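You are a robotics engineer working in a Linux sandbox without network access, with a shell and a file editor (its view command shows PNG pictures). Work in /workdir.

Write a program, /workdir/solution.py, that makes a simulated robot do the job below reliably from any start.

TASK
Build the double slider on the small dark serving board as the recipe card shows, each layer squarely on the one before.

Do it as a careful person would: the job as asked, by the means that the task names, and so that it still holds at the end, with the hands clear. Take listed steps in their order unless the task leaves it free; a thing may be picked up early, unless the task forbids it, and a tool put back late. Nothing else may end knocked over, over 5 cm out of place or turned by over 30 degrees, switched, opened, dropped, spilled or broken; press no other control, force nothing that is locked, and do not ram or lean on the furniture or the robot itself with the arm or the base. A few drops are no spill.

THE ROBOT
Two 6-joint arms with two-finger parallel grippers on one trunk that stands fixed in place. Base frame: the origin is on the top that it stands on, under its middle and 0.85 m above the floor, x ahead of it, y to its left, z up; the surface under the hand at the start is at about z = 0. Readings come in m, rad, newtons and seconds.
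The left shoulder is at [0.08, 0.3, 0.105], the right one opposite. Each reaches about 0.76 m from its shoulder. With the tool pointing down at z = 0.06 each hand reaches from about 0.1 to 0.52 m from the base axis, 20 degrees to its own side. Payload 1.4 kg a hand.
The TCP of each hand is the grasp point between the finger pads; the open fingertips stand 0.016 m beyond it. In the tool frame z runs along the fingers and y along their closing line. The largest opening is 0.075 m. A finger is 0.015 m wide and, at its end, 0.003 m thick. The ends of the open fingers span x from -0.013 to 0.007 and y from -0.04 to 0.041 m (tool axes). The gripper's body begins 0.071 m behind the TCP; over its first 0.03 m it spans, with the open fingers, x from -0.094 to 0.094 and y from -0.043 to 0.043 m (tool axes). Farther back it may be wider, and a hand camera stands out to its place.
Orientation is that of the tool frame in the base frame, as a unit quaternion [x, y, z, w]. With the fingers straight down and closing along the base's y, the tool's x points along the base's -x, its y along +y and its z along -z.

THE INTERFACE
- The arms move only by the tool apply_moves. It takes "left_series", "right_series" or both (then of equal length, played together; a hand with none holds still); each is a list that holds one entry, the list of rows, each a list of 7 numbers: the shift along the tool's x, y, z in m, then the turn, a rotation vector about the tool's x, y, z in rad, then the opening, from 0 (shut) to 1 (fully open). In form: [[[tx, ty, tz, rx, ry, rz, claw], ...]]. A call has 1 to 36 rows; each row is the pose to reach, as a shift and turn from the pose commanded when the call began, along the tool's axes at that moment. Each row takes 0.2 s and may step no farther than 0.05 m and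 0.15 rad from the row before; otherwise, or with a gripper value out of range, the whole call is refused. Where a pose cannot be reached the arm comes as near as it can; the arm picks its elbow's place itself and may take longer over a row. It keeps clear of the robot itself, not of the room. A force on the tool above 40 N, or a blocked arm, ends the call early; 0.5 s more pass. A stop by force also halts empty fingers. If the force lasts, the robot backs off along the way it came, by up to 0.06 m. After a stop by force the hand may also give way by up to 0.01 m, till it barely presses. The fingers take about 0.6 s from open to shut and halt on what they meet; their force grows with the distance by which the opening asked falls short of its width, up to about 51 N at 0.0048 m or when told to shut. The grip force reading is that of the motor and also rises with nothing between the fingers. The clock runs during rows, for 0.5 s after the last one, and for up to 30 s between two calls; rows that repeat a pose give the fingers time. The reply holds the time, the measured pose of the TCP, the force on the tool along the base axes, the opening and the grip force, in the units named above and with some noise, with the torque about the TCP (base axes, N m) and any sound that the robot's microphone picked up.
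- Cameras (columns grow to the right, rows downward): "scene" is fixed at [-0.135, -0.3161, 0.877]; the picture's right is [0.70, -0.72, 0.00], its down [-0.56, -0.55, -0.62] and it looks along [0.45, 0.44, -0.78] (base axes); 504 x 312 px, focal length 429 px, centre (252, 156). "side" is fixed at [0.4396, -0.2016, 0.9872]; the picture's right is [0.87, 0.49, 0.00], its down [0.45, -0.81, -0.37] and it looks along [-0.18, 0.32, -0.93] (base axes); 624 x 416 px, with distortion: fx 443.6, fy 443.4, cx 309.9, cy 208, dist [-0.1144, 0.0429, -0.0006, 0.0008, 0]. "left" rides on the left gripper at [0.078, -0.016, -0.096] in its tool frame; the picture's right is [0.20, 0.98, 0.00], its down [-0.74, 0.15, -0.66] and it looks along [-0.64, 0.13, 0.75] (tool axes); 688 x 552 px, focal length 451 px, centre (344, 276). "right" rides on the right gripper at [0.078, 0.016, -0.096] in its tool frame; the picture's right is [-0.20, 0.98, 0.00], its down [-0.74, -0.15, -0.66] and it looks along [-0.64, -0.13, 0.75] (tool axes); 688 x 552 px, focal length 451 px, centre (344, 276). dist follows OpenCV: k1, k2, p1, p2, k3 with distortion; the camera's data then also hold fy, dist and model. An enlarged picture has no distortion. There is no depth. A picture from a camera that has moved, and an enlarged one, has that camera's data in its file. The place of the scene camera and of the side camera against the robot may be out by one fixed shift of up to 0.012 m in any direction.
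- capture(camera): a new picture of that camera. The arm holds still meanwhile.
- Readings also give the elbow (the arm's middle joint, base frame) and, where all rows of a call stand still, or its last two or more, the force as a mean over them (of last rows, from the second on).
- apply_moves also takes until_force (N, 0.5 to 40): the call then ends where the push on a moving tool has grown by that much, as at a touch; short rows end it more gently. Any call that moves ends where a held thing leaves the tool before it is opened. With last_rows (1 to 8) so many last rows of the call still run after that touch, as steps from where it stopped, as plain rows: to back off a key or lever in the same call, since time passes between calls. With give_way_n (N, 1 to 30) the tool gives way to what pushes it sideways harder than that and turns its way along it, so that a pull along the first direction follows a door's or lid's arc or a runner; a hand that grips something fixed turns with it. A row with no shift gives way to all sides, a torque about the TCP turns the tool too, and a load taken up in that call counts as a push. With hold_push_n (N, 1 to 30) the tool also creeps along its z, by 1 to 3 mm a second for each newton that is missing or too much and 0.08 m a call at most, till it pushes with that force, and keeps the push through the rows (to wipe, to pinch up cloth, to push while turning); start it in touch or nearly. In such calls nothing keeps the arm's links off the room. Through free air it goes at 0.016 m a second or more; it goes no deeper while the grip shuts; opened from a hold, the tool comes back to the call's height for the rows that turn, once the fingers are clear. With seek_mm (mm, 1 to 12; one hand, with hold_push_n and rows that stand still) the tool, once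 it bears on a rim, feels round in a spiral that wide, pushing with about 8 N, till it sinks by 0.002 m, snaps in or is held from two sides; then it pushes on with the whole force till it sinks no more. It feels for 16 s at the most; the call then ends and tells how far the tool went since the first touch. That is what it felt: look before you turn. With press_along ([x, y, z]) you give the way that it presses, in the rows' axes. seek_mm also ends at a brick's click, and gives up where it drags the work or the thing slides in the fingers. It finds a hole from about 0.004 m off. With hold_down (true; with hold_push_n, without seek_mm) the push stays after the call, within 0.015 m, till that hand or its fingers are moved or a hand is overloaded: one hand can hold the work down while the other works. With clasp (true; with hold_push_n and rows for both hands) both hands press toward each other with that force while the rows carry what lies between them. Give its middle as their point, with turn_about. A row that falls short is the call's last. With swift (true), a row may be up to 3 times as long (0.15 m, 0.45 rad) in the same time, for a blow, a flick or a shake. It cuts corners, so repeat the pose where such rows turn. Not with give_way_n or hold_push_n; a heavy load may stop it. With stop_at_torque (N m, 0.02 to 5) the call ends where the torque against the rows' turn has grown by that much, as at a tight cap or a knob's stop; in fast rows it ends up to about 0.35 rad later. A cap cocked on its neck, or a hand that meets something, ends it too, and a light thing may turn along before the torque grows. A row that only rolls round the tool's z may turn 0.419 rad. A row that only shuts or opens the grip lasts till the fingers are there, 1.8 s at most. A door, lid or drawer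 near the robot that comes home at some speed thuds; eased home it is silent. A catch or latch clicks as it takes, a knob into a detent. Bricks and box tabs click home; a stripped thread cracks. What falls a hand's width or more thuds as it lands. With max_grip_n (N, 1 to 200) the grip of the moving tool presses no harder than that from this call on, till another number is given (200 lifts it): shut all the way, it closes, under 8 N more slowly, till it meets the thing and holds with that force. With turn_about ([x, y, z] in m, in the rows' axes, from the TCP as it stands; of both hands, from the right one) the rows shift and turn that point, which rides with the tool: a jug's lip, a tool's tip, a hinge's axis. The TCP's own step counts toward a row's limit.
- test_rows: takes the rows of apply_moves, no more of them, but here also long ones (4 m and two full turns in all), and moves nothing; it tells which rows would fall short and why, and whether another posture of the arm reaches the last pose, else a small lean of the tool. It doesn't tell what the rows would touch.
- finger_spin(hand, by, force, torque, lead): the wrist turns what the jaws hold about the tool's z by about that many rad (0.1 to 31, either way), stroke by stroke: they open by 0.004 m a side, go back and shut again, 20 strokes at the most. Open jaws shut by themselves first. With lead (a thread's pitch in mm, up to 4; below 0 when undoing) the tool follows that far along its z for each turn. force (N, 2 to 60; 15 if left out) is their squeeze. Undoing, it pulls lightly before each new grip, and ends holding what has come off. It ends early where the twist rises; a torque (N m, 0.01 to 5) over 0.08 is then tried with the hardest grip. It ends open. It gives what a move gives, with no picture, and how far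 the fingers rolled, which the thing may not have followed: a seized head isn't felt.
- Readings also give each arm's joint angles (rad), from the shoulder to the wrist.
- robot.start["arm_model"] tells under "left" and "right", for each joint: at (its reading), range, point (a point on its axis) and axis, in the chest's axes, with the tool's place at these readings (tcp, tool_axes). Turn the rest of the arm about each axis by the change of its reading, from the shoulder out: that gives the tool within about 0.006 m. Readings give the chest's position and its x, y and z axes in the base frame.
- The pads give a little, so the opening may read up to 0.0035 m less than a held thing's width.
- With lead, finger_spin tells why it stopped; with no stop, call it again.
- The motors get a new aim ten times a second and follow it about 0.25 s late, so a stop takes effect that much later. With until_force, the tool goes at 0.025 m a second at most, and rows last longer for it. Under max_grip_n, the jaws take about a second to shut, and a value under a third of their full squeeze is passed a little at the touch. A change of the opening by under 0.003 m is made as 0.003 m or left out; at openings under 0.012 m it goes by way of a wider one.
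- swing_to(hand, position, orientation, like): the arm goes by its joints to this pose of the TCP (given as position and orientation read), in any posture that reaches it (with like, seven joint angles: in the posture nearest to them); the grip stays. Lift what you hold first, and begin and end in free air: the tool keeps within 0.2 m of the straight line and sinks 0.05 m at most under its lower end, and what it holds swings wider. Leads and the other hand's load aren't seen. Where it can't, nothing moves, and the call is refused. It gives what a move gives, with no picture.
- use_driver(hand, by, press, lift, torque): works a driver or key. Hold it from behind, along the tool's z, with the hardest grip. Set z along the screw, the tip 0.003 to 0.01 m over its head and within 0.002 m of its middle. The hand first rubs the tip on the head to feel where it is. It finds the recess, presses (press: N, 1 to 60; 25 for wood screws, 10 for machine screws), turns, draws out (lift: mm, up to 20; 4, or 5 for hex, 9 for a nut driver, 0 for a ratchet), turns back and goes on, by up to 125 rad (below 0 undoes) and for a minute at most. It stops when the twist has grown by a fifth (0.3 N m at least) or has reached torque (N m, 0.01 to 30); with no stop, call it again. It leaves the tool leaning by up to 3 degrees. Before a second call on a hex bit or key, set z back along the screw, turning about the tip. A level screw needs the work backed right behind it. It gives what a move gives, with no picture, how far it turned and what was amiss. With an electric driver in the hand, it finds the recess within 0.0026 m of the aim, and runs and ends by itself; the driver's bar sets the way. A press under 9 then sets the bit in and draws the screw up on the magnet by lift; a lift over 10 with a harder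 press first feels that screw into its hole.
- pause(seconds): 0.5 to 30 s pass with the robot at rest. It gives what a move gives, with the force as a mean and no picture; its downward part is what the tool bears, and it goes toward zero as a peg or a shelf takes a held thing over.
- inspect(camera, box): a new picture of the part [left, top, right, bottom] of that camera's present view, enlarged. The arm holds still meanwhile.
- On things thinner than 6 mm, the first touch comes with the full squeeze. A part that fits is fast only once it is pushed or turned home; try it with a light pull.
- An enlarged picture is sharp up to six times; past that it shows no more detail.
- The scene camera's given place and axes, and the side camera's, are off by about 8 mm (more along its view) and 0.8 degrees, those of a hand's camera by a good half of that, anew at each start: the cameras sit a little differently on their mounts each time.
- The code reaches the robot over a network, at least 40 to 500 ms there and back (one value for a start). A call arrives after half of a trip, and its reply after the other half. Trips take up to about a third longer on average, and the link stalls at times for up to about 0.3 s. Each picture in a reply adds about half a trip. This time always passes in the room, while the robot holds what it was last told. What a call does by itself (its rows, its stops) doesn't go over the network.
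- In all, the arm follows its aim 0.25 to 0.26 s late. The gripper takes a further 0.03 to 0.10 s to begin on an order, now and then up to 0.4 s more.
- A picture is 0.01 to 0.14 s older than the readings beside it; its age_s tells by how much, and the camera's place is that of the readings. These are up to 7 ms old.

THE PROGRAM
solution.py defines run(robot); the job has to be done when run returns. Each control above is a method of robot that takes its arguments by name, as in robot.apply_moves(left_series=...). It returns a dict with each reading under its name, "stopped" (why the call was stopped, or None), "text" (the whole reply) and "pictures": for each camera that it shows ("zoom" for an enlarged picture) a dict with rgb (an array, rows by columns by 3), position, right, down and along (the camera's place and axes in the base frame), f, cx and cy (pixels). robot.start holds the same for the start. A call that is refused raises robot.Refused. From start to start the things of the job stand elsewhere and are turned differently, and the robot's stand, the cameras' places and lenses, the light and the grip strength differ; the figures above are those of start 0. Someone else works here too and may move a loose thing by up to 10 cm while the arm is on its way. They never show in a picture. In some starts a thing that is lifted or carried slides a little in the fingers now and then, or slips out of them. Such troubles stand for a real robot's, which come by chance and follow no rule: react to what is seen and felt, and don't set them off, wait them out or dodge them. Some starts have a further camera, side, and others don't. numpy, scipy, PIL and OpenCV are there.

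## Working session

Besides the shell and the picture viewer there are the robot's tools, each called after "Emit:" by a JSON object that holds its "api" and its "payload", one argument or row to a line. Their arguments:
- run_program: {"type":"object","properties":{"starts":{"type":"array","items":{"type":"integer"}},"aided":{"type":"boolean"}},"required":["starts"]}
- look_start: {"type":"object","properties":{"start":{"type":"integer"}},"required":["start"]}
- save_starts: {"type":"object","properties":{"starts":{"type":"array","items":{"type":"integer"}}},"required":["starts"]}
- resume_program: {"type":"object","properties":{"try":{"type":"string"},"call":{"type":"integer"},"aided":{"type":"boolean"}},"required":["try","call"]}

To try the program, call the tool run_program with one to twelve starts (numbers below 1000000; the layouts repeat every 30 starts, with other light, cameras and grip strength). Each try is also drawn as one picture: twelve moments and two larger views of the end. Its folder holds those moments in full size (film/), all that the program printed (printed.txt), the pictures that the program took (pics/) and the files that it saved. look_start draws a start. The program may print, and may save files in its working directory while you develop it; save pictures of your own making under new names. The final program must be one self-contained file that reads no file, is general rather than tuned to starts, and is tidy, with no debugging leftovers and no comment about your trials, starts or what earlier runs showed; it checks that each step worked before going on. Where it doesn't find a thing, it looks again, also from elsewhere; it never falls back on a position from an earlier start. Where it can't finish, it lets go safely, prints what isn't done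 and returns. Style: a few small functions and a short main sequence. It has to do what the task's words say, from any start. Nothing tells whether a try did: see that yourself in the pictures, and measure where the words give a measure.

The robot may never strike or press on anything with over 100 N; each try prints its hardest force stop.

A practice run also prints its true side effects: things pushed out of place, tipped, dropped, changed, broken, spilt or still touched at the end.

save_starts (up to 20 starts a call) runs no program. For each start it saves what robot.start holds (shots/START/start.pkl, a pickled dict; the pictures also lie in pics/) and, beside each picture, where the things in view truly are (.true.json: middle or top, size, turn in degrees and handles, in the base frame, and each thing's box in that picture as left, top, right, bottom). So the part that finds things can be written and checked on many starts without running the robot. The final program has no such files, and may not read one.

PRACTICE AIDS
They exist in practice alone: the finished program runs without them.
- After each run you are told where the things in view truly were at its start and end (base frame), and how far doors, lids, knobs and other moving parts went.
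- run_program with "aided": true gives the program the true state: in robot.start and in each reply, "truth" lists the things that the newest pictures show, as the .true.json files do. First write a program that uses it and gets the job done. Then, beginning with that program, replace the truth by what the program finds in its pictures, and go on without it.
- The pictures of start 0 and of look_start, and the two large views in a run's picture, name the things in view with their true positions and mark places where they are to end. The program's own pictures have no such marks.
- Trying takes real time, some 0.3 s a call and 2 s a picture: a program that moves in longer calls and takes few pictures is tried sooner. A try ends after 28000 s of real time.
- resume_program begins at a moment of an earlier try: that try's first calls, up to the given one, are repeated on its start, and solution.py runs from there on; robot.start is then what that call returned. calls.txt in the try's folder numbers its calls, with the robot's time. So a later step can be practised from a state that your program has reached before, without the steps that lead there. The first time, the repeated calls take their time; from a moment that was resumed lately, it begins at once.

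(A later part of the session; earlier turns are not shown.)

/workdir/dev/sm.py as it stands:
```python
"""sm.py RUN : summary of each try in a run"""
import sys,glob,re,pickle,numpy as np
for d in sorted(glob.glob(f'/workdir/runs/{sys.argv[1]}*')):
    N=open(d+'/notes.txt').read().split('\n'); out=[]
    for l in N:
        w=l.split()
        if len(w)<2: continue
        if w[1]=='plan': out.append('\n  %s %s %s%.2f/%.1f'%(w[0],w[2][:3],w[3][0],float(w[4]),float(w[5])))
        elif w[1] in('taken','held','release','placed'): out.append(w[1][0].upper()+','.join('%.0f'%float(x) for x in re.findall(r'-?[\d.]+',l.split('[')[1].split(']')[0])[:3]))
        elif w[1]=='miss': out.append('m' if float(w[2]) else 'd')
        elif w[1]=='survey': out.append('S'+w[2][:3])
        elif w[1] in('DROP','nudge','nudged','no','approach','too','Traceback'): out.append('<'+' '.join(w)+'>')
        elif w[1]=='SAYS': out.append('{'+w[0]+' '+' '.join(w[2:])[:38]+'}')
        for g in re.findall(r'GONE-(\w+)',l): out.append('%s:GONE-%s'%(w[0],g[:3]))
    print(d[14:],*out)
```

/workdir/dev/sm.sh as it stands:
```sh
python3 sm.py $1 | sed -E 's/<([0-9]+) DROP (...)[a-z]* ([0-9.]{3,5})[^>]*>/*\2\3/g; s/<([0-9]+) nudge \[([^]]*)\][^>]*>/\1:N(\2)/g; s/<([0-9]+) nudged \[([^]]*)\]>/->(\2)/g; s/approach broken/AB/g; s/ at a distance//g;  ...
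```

Emit:
{"api": "run_program", "payload": {
  "starts": [75,78,64,65,70,72,73,74]
}}

```text
start 75: the program ran to its end; ended at 374 s after 203 calls; force stops 0; side effects: none; picture: runs/049_start75/film.png
truly, at the start (base frame, m): slider heel middle [0.227, -0.211, 0.012]; lettuce leaf middle [0.326, 0.155, 0.013], its own corners [[0.31, 0.186, 0.013], [0.295, 0.138, 0.013], [0.341, 0.125, 0.013], [0.356, 0.171, 0.013]], 100% lying open; tomato slice middle [0.24, 0.181, 0.017]; slider patty middle [0.227, -0.291, 0.011]; slider patty middle [0.318, -0.288, 0.01]; cheddar slice middle [0.216, 0.105, 0.013], its own corners [[0.199, 0.138, 0.013], [0.183, 0.088, 0.013], [0.234, 0.072, 0.013], [0.25, 0.123, 0.013]], 100% lying open; cheddar slice middle [0.302, 0.078, 0.013], its own corners [[0.282, 0.11, 0.013], [0.27, 0.059, 0.013], [0.322, 0.046, 0.013], [0.334, 0.098, 0.013]], 100% lying open; slider crown middle [0.317, -0.212, 0.015]; serving board middle [0.39, -0.076, 0.01], turned -1.0 degrees; bun tray middle [0.271, -0.25, 0.006], turned -91.0 degrees; garnish tray middle [0.271, 0.13, 0.006], turned -107.0 degrees; recipe card middle [0.606, -0.069, 0.133], turned -82.0 degrees
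truly, at the end (base frame, m): slider heel middle [0.391, -0.076, 0.028]; lettuce leaf middle [0.405, -0.085, 0.046], its own corners [[0.407, -0.112, 0.057], [0.387, -0.067, 0.062], [0.399, -0.059, 0.037], [0.428, -0.098, 0.034]], 60% lying open; tomato slice middle [0.241, 0.182, 0.017]; slider patty middle [0.227, -0.291, 0.011]; slider patty middle [0.318, -0.288, 0.01]; cheddar slice middle [0.217, 0.105, 0.013], its own corners [[0.199, 0.138, 0.013], [0.184, 0.088, 0.013], [0.235, 0.072, 0.013], [0.25, 0.123, 0.013]], 100% lying open; cheddar slice middle [0.303, 0.08, 0.013], its own corners [[0.283, 0.111, 0.013], [0.272, 0.06, 0.013], [0.323, 0.048, 0.013], [0.335, 0.1, 0.013]], 100% lying open; slider crown middle [0.317, -0.212, 0.015]; serving board middle [0.39, -0.076, 0.01], turned -1.0 degrees; bun tray middle [0.271, -0.25, 0.006], turned -91.0 degrees; garnish tray middle [0.271, 0.131, 0.006], turned -107.0 degrees; recipe card middle [0.606, -0.069, 0.133], turned -82.0 degrees
Not done: the lettuce will not sit squarely on the stack. Still to be stacked: lettuce, tomato, patty, cheddar, patty, cheddar, crown.

start 78: the program ran to its end; ended at 430 s after 277 calls; force stops 0; side effects: none; picture: runs/049_start78/film.png
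truly, at the start (base frame, m): slider heel middle [0.243, -0.22, 0.012]; lettuce leaf middle [0.312, 0.167, 0.013], its own corners [[0.293, 0.196, 0.013], [0.284, 0.146, 0.013], [0.331, 0.139, 0.013], [0.34, 0.186, 0.013]], 100% lying open; tomato slice middle [0.224, 0.183, 0.017]; slider patty middle [0.245, -0.3, 0.011]; slider patty middle [0.336, -0.296, 0.01]; cheddar slice middle [0.21, 0.104, 0.013], its own corners [[0.188, 0.135, 0.013], [0.179, 0.083, 0.013], [0.231, 0.073, 0.013], [0.241, 0.125, 0.013]], 100% lying open; cheddar slice middle [0.298, 0.088, 0.013], its own corners [[0.275, 0.117, 0.013], [0.269, 0.065, 0.013], [0.322, 0.058, 0.013], [0.328, 0.112, 0.013]], 100% lying open; slider crown middle [0.333, -0.22, 0.015]; serving board middle [0.347, -0.068, 0.01], turned 12.0 degrees; bun tray middle [0.288, -0.259, 0.006], turned -89.0 degrees; garnish tray middle [0.261, 0.135, 0.006], turned -100.0 degrees; recipe card middle [0.567, -0.091, 0.133], turned -99.0 degrees
truly, at the end (base frame, m): slider heel middle [0.346, -0.069, 0.027]; lettuce leaf middle [0.345, -0.069, 0.036], its own corners [[0.31, -0.062, 0.036], [0.34, -0.103, 0.036], [0.378, -0.075, 0.036], [0.35, -0.035, 0.036]], 100% lying open; tomato slice middle [0.348, -0.07, 0.041]; slider patty middle [0.349, -0.069, 0.053]; slider patty middle [0.347, -0.068, 0.068]; cheddar slice middle [0.347, -0.07, 0.075], its own corners [[0.31, -0.068, 0.075], [0.345, -0.107, 0.074], [0.385, -0.072, 0.075], [0.35, -0.032, 0.074]], 100% lying open; cheddar slice middle [0.347, -0.069, 0.06], its own corners [[0.31, -0.068, 0.059], [0.346, -0.106, 0.059], [0.385, -0.07, 0.059], [0.348, -0.031, 0.058]], 100% lying open; slider crown middle [0.346, -0.068, 0.087]; serving board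 middle [0.347, -0.068, 0.01], turned 13.0 degrees; bun tray middle [0.288, -0.259, 0.006], turned -89.0 degrees; garnish tray middle [0.262, 0.135, 0.006], turned -100.0 degrees; recipe card middle [0.567, -0.091, 0.133], turned -99.0 degrees

start 64: the program ran to its end; ended at 387 s after 233 calls; force stops 0; side effects: none; picture: runs/049_start64/film.png
truly, at the start (base frame, m): slider heel middle [0.287, -0.218, 0.012]; lettuce leaf middle [0.319, 0.177, 0.013], its own corners [[0.296, 0.204, 0.013], [0.293, 0.154, 0.013], [0.34, 0.151, 0.013], [0.344, 0.199, 0.013]], 100% lying open; tomato slice middle [0.229, 0.184, 0.017]; slider patty middle [0.286, -0.298, 0.011]; slider patty middle [0.377, -0.297, 0.01]; cheddar slice middle [0.223, 0.104, 0.013], its own corners [[0.199, 0.132, 0.013], [0.195, 0.079, 0.013], [0.248, 0.075, 0.013], [0.252, 0.128, 0.013]], 100% lying open; cheddar slice middle [0.313, 0.097, 0.013], its own corners [[0.287, 0.124, 0.013], [0.286, 0.071, 0.013], [0.34, 0.07, 0.013], [0.34, 0.124, 0.013]], 100% lying open; slider crown middle [0.377, -0.221, 0.015]; serving board middle [0.303, -0.07, 0.01], turned -90.0 degrees; bun tray middle [0.331, -0.258, 0.006], turned -92.0 degrees; garnish tray middle [0.271, 0.14, 0.006], turned -94.0 degrees; recipe card middle [0.572, -0.108, 0.133], turned -82.0 degrees
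truly, at the end (base frame, m): slider heel middle [0.302, -0.068, 0.027]; lettuce leaf middle [0.298, -0.07, 0.036], its own corners [[0.264, -0.064, 0.035], [0.293, -0.105, 0.035], [0.332, -0.077, 0.036], [0.304, -0.037, 0.036]], 100% lying open; tomato slice middle [0.301, -0.069, 0.041]; slider patty middle [0.304, -0.068, 0.053]; slider patty middle [0.302, -0.067, 0.067]; cheddar slice middle [0.303, -0.069, 0.06], its own corners [[0.266, -0.063, 0.059], [0.297, -0.106, 0.059], [0.34, -0.074, 0.059], [0.309, -0.031, 0.059]], 100% lying open; cheddar slice middle [0.302, -0.07, 0.075], its own corners [[0.265, -0.063, 0.074], [0.294, -0.107, 0.074], [0.339, -0.078, 0.075], [0.309, -0.033, 0.075]], 100% lying open; slider crown middle [0.303, -0.068, 0.087]; serving board middle [0.303, -0.07, 0.01], turned -90.0 degrees; bun tray middle [0.331, -0.258, 0.006], turned -92.0 degrees; garnish tray middle [0.275, 0.14, 0.006], turned -94.0 degrees; recipe card middle [0.572, -0.108, 0.133], turned -82.0 degrees

start 65: the program ran to its end; ended at 540 s after 291 calls; force stops 0; side effects: none; picture: runs/049_start65/film.png
truly, at the start (base frame, m): slider heel middle [0.244, -0.22, 0.012]; lettuce leaf middle [0.307, 0.169, 0.013], its own corners [[0.287, 0.198, 0.013], [0.28, 0.148, 0.013], [0.327, 0.142, 0.013], [0.334, 0.19, 0.013]], 100% lying open; tomato slice middle [0.218, 0.182, 0.017]; slider patty middle [0.254, -0.3, 0.011]; slider patty middle [0.344, -0.286, 0.01]; cheddar slice middle [0.207, 0.103, 0.013], its own corners [[0.185, 0.132, 0.013], [0.177, 0.08, 0.013], [0.23, 0.072, 0.013], [0.237, 0.125, 0.013]], 100% lying open; cheddar slice middle [0.296, 0.09, 0.013], its own corners [[0.272, 0.118, 0.013], [0.268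, 0.066, 0.013], [0.321, 0.062, 0.013], [0.325, 0.115, 0.013]], 100% lying open; slider crown middle [0.334, -0.211, 0.015]; serving board middle [0.303, -0.07, 0.01], turned -90.0 degrees; bun tray middle [0.293, -0.254, 0.006], turned -84.0 degrees; garnish tray middle [0.257, 0.136, 0.006], turned -98.0 degrees; recipe card middle [0.559, -0.052, 0.133], turned -95.0 degrees
truly, at the end (base frame, m): slider heel middle [0.303, -0.07, 0.027]; lettuce leaf middle [0.303, -0.07, 0.036], its own corners [[0.269, -0.062, 0.035], [0.296, -0.104, 0.035], [0.336, -0.077, 0.035], [0.309, -0.036, 0.036]], 100% lying open; tomato slice middle [0.302, -0.071, 0.041]; slider patty middle [0.306, -0.069, 0.053]; slider patty middle [0.302, -0.069, 0.068]; cheddar slice middle [0.302, -0.071, 0.06], its own corners [[0.265, -0.065, 0.059], [0.296, -0.108, 0.059], [0.339, -0.077, 0.06], [0.308, -0.034, 0.059]], 100% lying open; cheddar slice middle [0.305, -0.071, 0.075], its own corners [[0.268, -0.065, 0.074], [0.298, -0.108, 0.074], [0.342, -0.078, 0.074], [0.311, -0.034, 0.075]], 100% lying open; slider crown middle [0.303, -0.069, 0.087]; serving board middle [0.303, -0.07, 0.01], turned -90.0 degrees; bun tray middle [0.293, -0.254, 0.006], turned -84.0 degrees; garnish tray middle [0.256, 0.136, 0.006], turned -98.0 degrees; recipe card middle [0.559, -0.052, 0.133], turned -95.0 degrees

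start 70: the program ran to its end; ended at 427 s after 274 calls; force stops 0; side effects: none; picture: runs/049_start70/film.png
truly, at the start (base frame, m): slider heel middle [0.216, -0.166, 0.012]; lettuce leaf middle [0.314, 0.224, 0.013], its own corners [[0.29, 0.25, 0.013], [0.289, 0.2, 0.013], [0.337, 0.2, 0.013], [0.338, 0.248, 0.013]], 100% lying open; tomato slice middle [0.224, 0.227, 0.017]; slider patty middle [0.215, -0.246, 0.011]; slider patty middle [0.307, -0.244, 0.01]; cheddar slice middle [0.222, 0.147, 0.013], its own corners [[0.196, 0.174, 0.013], [0.195, 0.121, 0.013], [0.248, 0.119, 0.013], [0.249, 0.173, 0.013]], 100% lying open; cheddar slice middle [0.312, 0.144, 0.013], its own corners [[0.284, 0.17, 0.013], [0.287, 0.117, 0.013], [0.34, 0.119, 0.013], [0.337, 0.172, 0.013]], 100% lying open; slider crown middle [0.307, -0.168, 0.015]; serving board middle [0.287, -0.019, 0.01], turned 16.0 degrees; bun tray middle [0.26, -0.206, 0.006], turned -91.0 degrees; garnish tray middle [0.268, 0.186, 0.006], turned -92.0 degrees; recipe card middle [0.496, -0.018, 0.133], turned -86.0 degrees
truly, at the end (base frame, m): slider heel middle [0.286, -0.02, 0.027]; lettuce leaf middle [0.284, -0.018, 0.036], its own corners [[0.25, -0.01, 0.035], [0.277, -0.052, 0.035], [0.317, -0.026, 0.036], [0.291, 0.015, 0.035]], 100% lying open; tomato slice middle [0.285, -0.019, 0.041]; slider patty middle [0.287, -0.022, 0.068]; slider patty middle [0.287, -0.019, 0.052]; cheddar slice middle [0.287, -0.02, 0.059], its own corners [[0.25, -0.015, 0.059], [0.282, -0.057, 0.058], [0.325, -0.025, 0.059], [0.292, 0.017, 0.059]], 100% lying open; cheddar slice middle [0.286, -0.02, 0.075], its own corners [[0.248, -0.015, 0.074], [0.281, -0.057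, 0.074], [0.323, -0.025, 0.074], [0.291, 0.017, 0.074]], 100% lying open; slider crown middle [0.284, -0.023, 0.087]; serving board middle [0.287, -0.019, 0.01], turned 16.0 degrees; bun tray middle [0.26, -0.206, 0.006], turned -91.0 degrees; garnish tray middle [0.269, 0.186, 0.006], turned -91.0 degrees; recipe card middle [0.496, -0.018, 0.133], turned -86.0 degrees

start 72: the program ran to its end; ended at 451 s after 263 calls; force stops 0; side effects: none; picture: runs/049_start72/film.png
truly, at the start (base frame, m): slider heel middle [0.225, -0.106, 0.012]; lettuce leaf middle [0.458, 0.239, 0.013], its own corners [[0.433, 0.265, 0.013], [0.433, 0.214, 0.013], [0.481, 0.215, 0.013], [0.482, 0.264, 0.013]], 100% lying open; tomato slice middle [0.368, 0.24, 0.017]; slider patty middle [0.23, -0.187, 0.011]; slider patty middle [0.321, -0.179, 0.01]; cheddar slice middle [0.368, 0.16, 0.013], its own corners [[0.341, 0.186, 0.013], [0.341, 0.133, 0.013], [0.394, 0.133, 0.013], [0.394, 0.186, 0.013]], 100% lying open; cheddar slice middle [0.458, 0.159, 0.013], its own corners [[0.429, 0.184, 0.013], [0.433, 0.131, 0.013], [0.486, 0.134, 0.013], [0.483, 0.188, 0.013]], 100% lying open; slider crown middle [0.316, -0.103, 0.015]; serving board middle [0.303, 0.03, 0.01], turned -90.0 degrees; garnish tray middle [0.413, 0.199, 0.006], turned -90.0 degrees; bun tray middle [0.272, -0.144, 0.006], turned -88.0 degrees; recipe card middle [0.642, -0.015, 0.133], turned -92.0 degrees
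truly, at the end (base frame, m): slider heel middle [0.303, 0.028, 0.027]; lettuce leaf middle [0.306, 0.028, 0.036], its own corners [[0.271, 0.028, 0.036], [0.307, -0.007, 0.035], [0.34, 0.027, 0.035], [0.306, 0.062, 0.035]], 100% lying open; tomato slice middle [0.301, 0.029, 0.041]; slider patty middle [0.305, 0.029, 0.053]; slider patty middle [0.303, 0.031, 0.067]; cheddar slice middle [0.304, 0.027, 0.06], its own corners [[0.267, 0.027, 0.059], [0.304, -0.011, 0.059], [0.342, 0.026, 0.059], [0.305, 0.064, 0.059]], 100% lying open; cheddar slice middle [0.304, 0.026, 0.075], its own corners [[0.267, 0.027, 0.075], [0.303, -0.011, 0.073], [0.342, 0.025, 0.074], [0.305, 0.064, 0.074]], 100% lying open; slider crown middle [0.302, 0.028, 0.087]; serving board middle [0.303, 0.03, 0.01], turned -90.0 degrees; bun tray middle [0.272, -0.144, 0.006], turned -88.0 degrees; garnish tray middle [0.414, 0.2, 0.006], turned -90.0 degrees

start 73: the program ran to its end; ended at 384 s after 236 calls; force stops 0; side effects: none; picture: runs/049_start73/film.png
truly, at the start (base frame, m): slider heel middle [0.374, -0.342, 0.012]; lettuce leaf middle [0.153, -0.038, 0.013], its own corners [[0.118, -0.041, 0.013], [0.158, -0.072, 0.013], [0.187, -0.034, 0.013], [0.148, -0.004, 0.013]], 100% lying open; tomato slice middle [0.098, -0.109, 0.017]; slider patty middle [0.433, -0.397, 0.011]; slider patty middle [0.493, -0.328, 0.01]; cheddar slice middle [0.161, -0.158, 0.013], its own corners [[0.124, -0.162, 0.013], [0.165, -0.195, 0.013], [0.198, -0.153, 0.013], [0.156, -0.12, 0.013]], 100% lying open; cheddar slice middle [0.216, -0.087, 0.013], its own corners [[0.179, -0.094, 0.013], [0.223, -0.123, 0.013], [0.253, -0.08, 0.013], [0.209, -0.05, 0.013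]], 100% lying open; slider crown middle [0.437, -0.277, 0.015]; serving board middle [0.299, -0.224, 0.01], turned -45.0 degrees; bun tray middle [0.433, -0.336, 0.006], turned -44.0 degrees; recipe card middle [0.482, -0.041, 0.133], turned -37.0 degrees; garnish tray middle [0.157, -0.098, 0.006], turned -38.0 degrees
truly, at the end (base frame, m): slider heel middle [0.299, -0.224, 0.027]; lettuce leaf middle [0.301, -0.226, 0.035], its own corners [[0.319, -0.196, 0.035], [0.27, -0.209, 0.036], [0.284, -0.255, 0.035], [0.331, -0.242, 0.035]], 100% lying open; tomato slice middle [0.3, -0.225, 0.04]; slider patty middle [0.301, -0.224, 0.052]; slider patty middle [0.298, -0.223, 0.067]; cheddar slice middle [0.303, -0.227, 0.074], its own corners [[0.322, -0.195, 0.074], [0.271, -0.207, 0.074], [0.283, -0.259, 0.074], [0.335, -0.246, 0.071]], 100% lying open; cheddar slice middle [0.302, -0.226, 0.059], its own corners [[0.285, -0.259, 0.059], [0.335, -0.244, 0.058], [0.32, -0.193, 0.059], [0.269, -0.209, 0.059]], 100% lying open; slider crown middle [0.299, -0.224, 0.087]; serving board middle [0.299, -0.224, 0.01], turned -45.0 degrees; bun tray middle [0.433, -0.336, 0.006], turned -44.0 degrees; recipe card middle [0.482, -0.041, 0.133], turned -37.0 degrees; garnish tray middle [0.157, -0.097, 0.006], turned -38.0 degrees

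start 74: the program ran to its end; ended at 415 s after 261 calls; force stops 0; side effects: none; picture: runs/049_start74/film.png
truly, at the start (base frame, m): slider heel middle [0.402, -0.326, 0.012]; lettuce leaf middle [0.146, -0.029, 0.013], its own corners [[0.111, -0.027, 0.013], [0.145, -0.064, 0.013], [0.18, -0.031, 0.013], [0.147, 0.005, 0.013]], 100% lying open; tomato slice middle [0.08, -0.09, 0.017]; slider patty middle [0.462, -0.379, 0.011]; slider patty middle [0.52, -0.308, 0.01]; cheddar slice middle [0.135, -0.149, 0.013], its own corners [[0.097, -0.147, 0.013], [0.133, -0.186, 0.013], [0.172, -0.15, 0.013], [0.136, -0.111, 0.013]], 100% lying open; cheddar slice middle [0.201, -0.087, 0.013], its own corners [[0.163, -0.089, 0.013], [0.202, -0.125, 0.013], [0.238, -0.086, 0.013], [0.199, -0.049, 0.013]], 100% lying open; slider crown middle [0.463, -0.259, 0.015]; serving board middle [0.334, -0.189, 0.01], turned -45.0 degrees; bun tray middle [0.461, -0.319, 0.006], turned -42.0 degrees; recipe card middle [0.562, -0.023, 0.133], turned -41.0 degrees; garnish tray middle [0.14, -0.089, 0.006], turned -47.0 degrees
truly, at the end (base frame, m): slider heel middle [0.333, -0.19, 0.027]; lettuce leaf middle [0.332, -0.188, 0.036], its own corners [[0.347, -0.156, 0.035], [0.3, -0.174, 0.036], [0.318, -0.218, 0.036], [0.363, -0.201, 0.035]], 100% lying open; tomato slice middle [0.334, -0.19, 0.041]; slider patty middle [0.337, -0.189, 0.052]; slider patty middle [0.334, -0.189, 0.067]; cheddar slice middle [0.337, -0.191, 0.075], its own corners [[0.354, -0.158, 0.074], [0.304, -0.175, 0.074], [0.321, -0.225, 0.075], [0.371, -0.208, 0.073]], 100% lying open; cheddar slice middle [0.336, -0.192, 0.06], its own corners [[0.353, -0.158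, 0.059], [0.303, -0.176, 0.059], [0.32, -0.226, 0.059], [0.371, -0.208, 0.058]], 100% lying open; slider crown middle [0.332, -0.19, 0.087]; serving board middle [0.334, -0.189, 0.01], turned -45.0 degrees; bun tray middle [0.461, -0.319, 0.006], turned -42.0 degrees; garnish tray middle [0.14, -0.089, 0.006], turned -47.0 degrees; recipe card middle [0.562, -0.023, 0.133], turned -41.0 degrees
```

```bash
cd /workdir; ls dev; wc -l dev/p*.py solution.py; sh dev/sm.sh 049 2>/dev/null | head -80
```

```text
arm0.py
b.sh
ba.pkl
ba.py
base.py
be.py
bf.py
bg.py
build.sh
bv.py
col.py
cr.py
cs.py
dr.py
ds.py
e1.py
e2.py
e3.py
e4.py
e5.py
ed.py
em.py
ev.py
fe.py
final.py
fing.pkl
fing.py
fm.py
fr.py
ft.py
jt.py
kin.py
lag.py
lf.py
lg.py
lk.py
lo.py
ls.py
lz.py
m.png
m1.png
m2.png
mont.py
mv.py
ny.py
nz.py
p1_shapes.py
p1_shapes_v4.py
p1_shapes_v5.py
p1_shapes_v6.py
p1_v3.py
p2_arm.py
p2_arm_v4.py
p2_arm_v5.py
p2_arm_v6.py
p2_v2.py
p2_v3.py
p3_see.py
p3_see_v4.py
p3_see_v5.py
p3_see_v6.py
p3_v2.py
p3_v3.py
p4_job.py
p4_job_v4.py
p4_job_v5.py
p4_job_v6.py
p4_v1.py
p4_v2.py
p4_v3.py
pf.py
pl.py
pv.py
rb.py
rp.py
rq.py
sh.py
show.py
shp.py
sil.py
sm.py
sm.sh
so.py
sol_026.py
spk.py
st.py
stats.py
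t1.py
t2.py
t3.py
t4.py
tt.py
tx.py
u.py
wrap.py
x1.py
x10.py
x11.py
x11b.py
x12.py
x13.py
x2.py
x3.py
x4.py
x5.py
x6.py
x7.py
x8.py
x9.py
   175 dev/p1_shapes.py
   158 dev/p1_shapes_v4.py
   166 dev/p1_shapes_v5.py
   171 dev/p1_shapes_v6.py
   150 dev/p1_v3.py
   209 dev/p2_arm.py
   196 dev/p2_arm_v4.py
   199 dev/p2_arm_v5.py
   203 dev/p2_arm_v6.py
   177 dev/p2_v2.py
   196 dev/p2_v3.py
   302 dev/p3_see.py
   293 dev/p3_see_v4.py
   293 dev/p3_see_v5.py
   295 dev/p3_see_v6.py
   263 dev/p3_v2.py
   285 dev/p3_v3.py
   490 dev/p4_job.py
   418 dev/p4_job_v4.py
   459 dev/p4_job_v5.py
   484 dev/p4_job_v6.py
   158 dev/p4_v1.py
   345 dev/p4_v2.py
   375 dev/p4_v3.py
    14 dev/pf.py
    40 dev/pl.py
    10 dev/pv.py
  1215 solution.py
  7739 total
```

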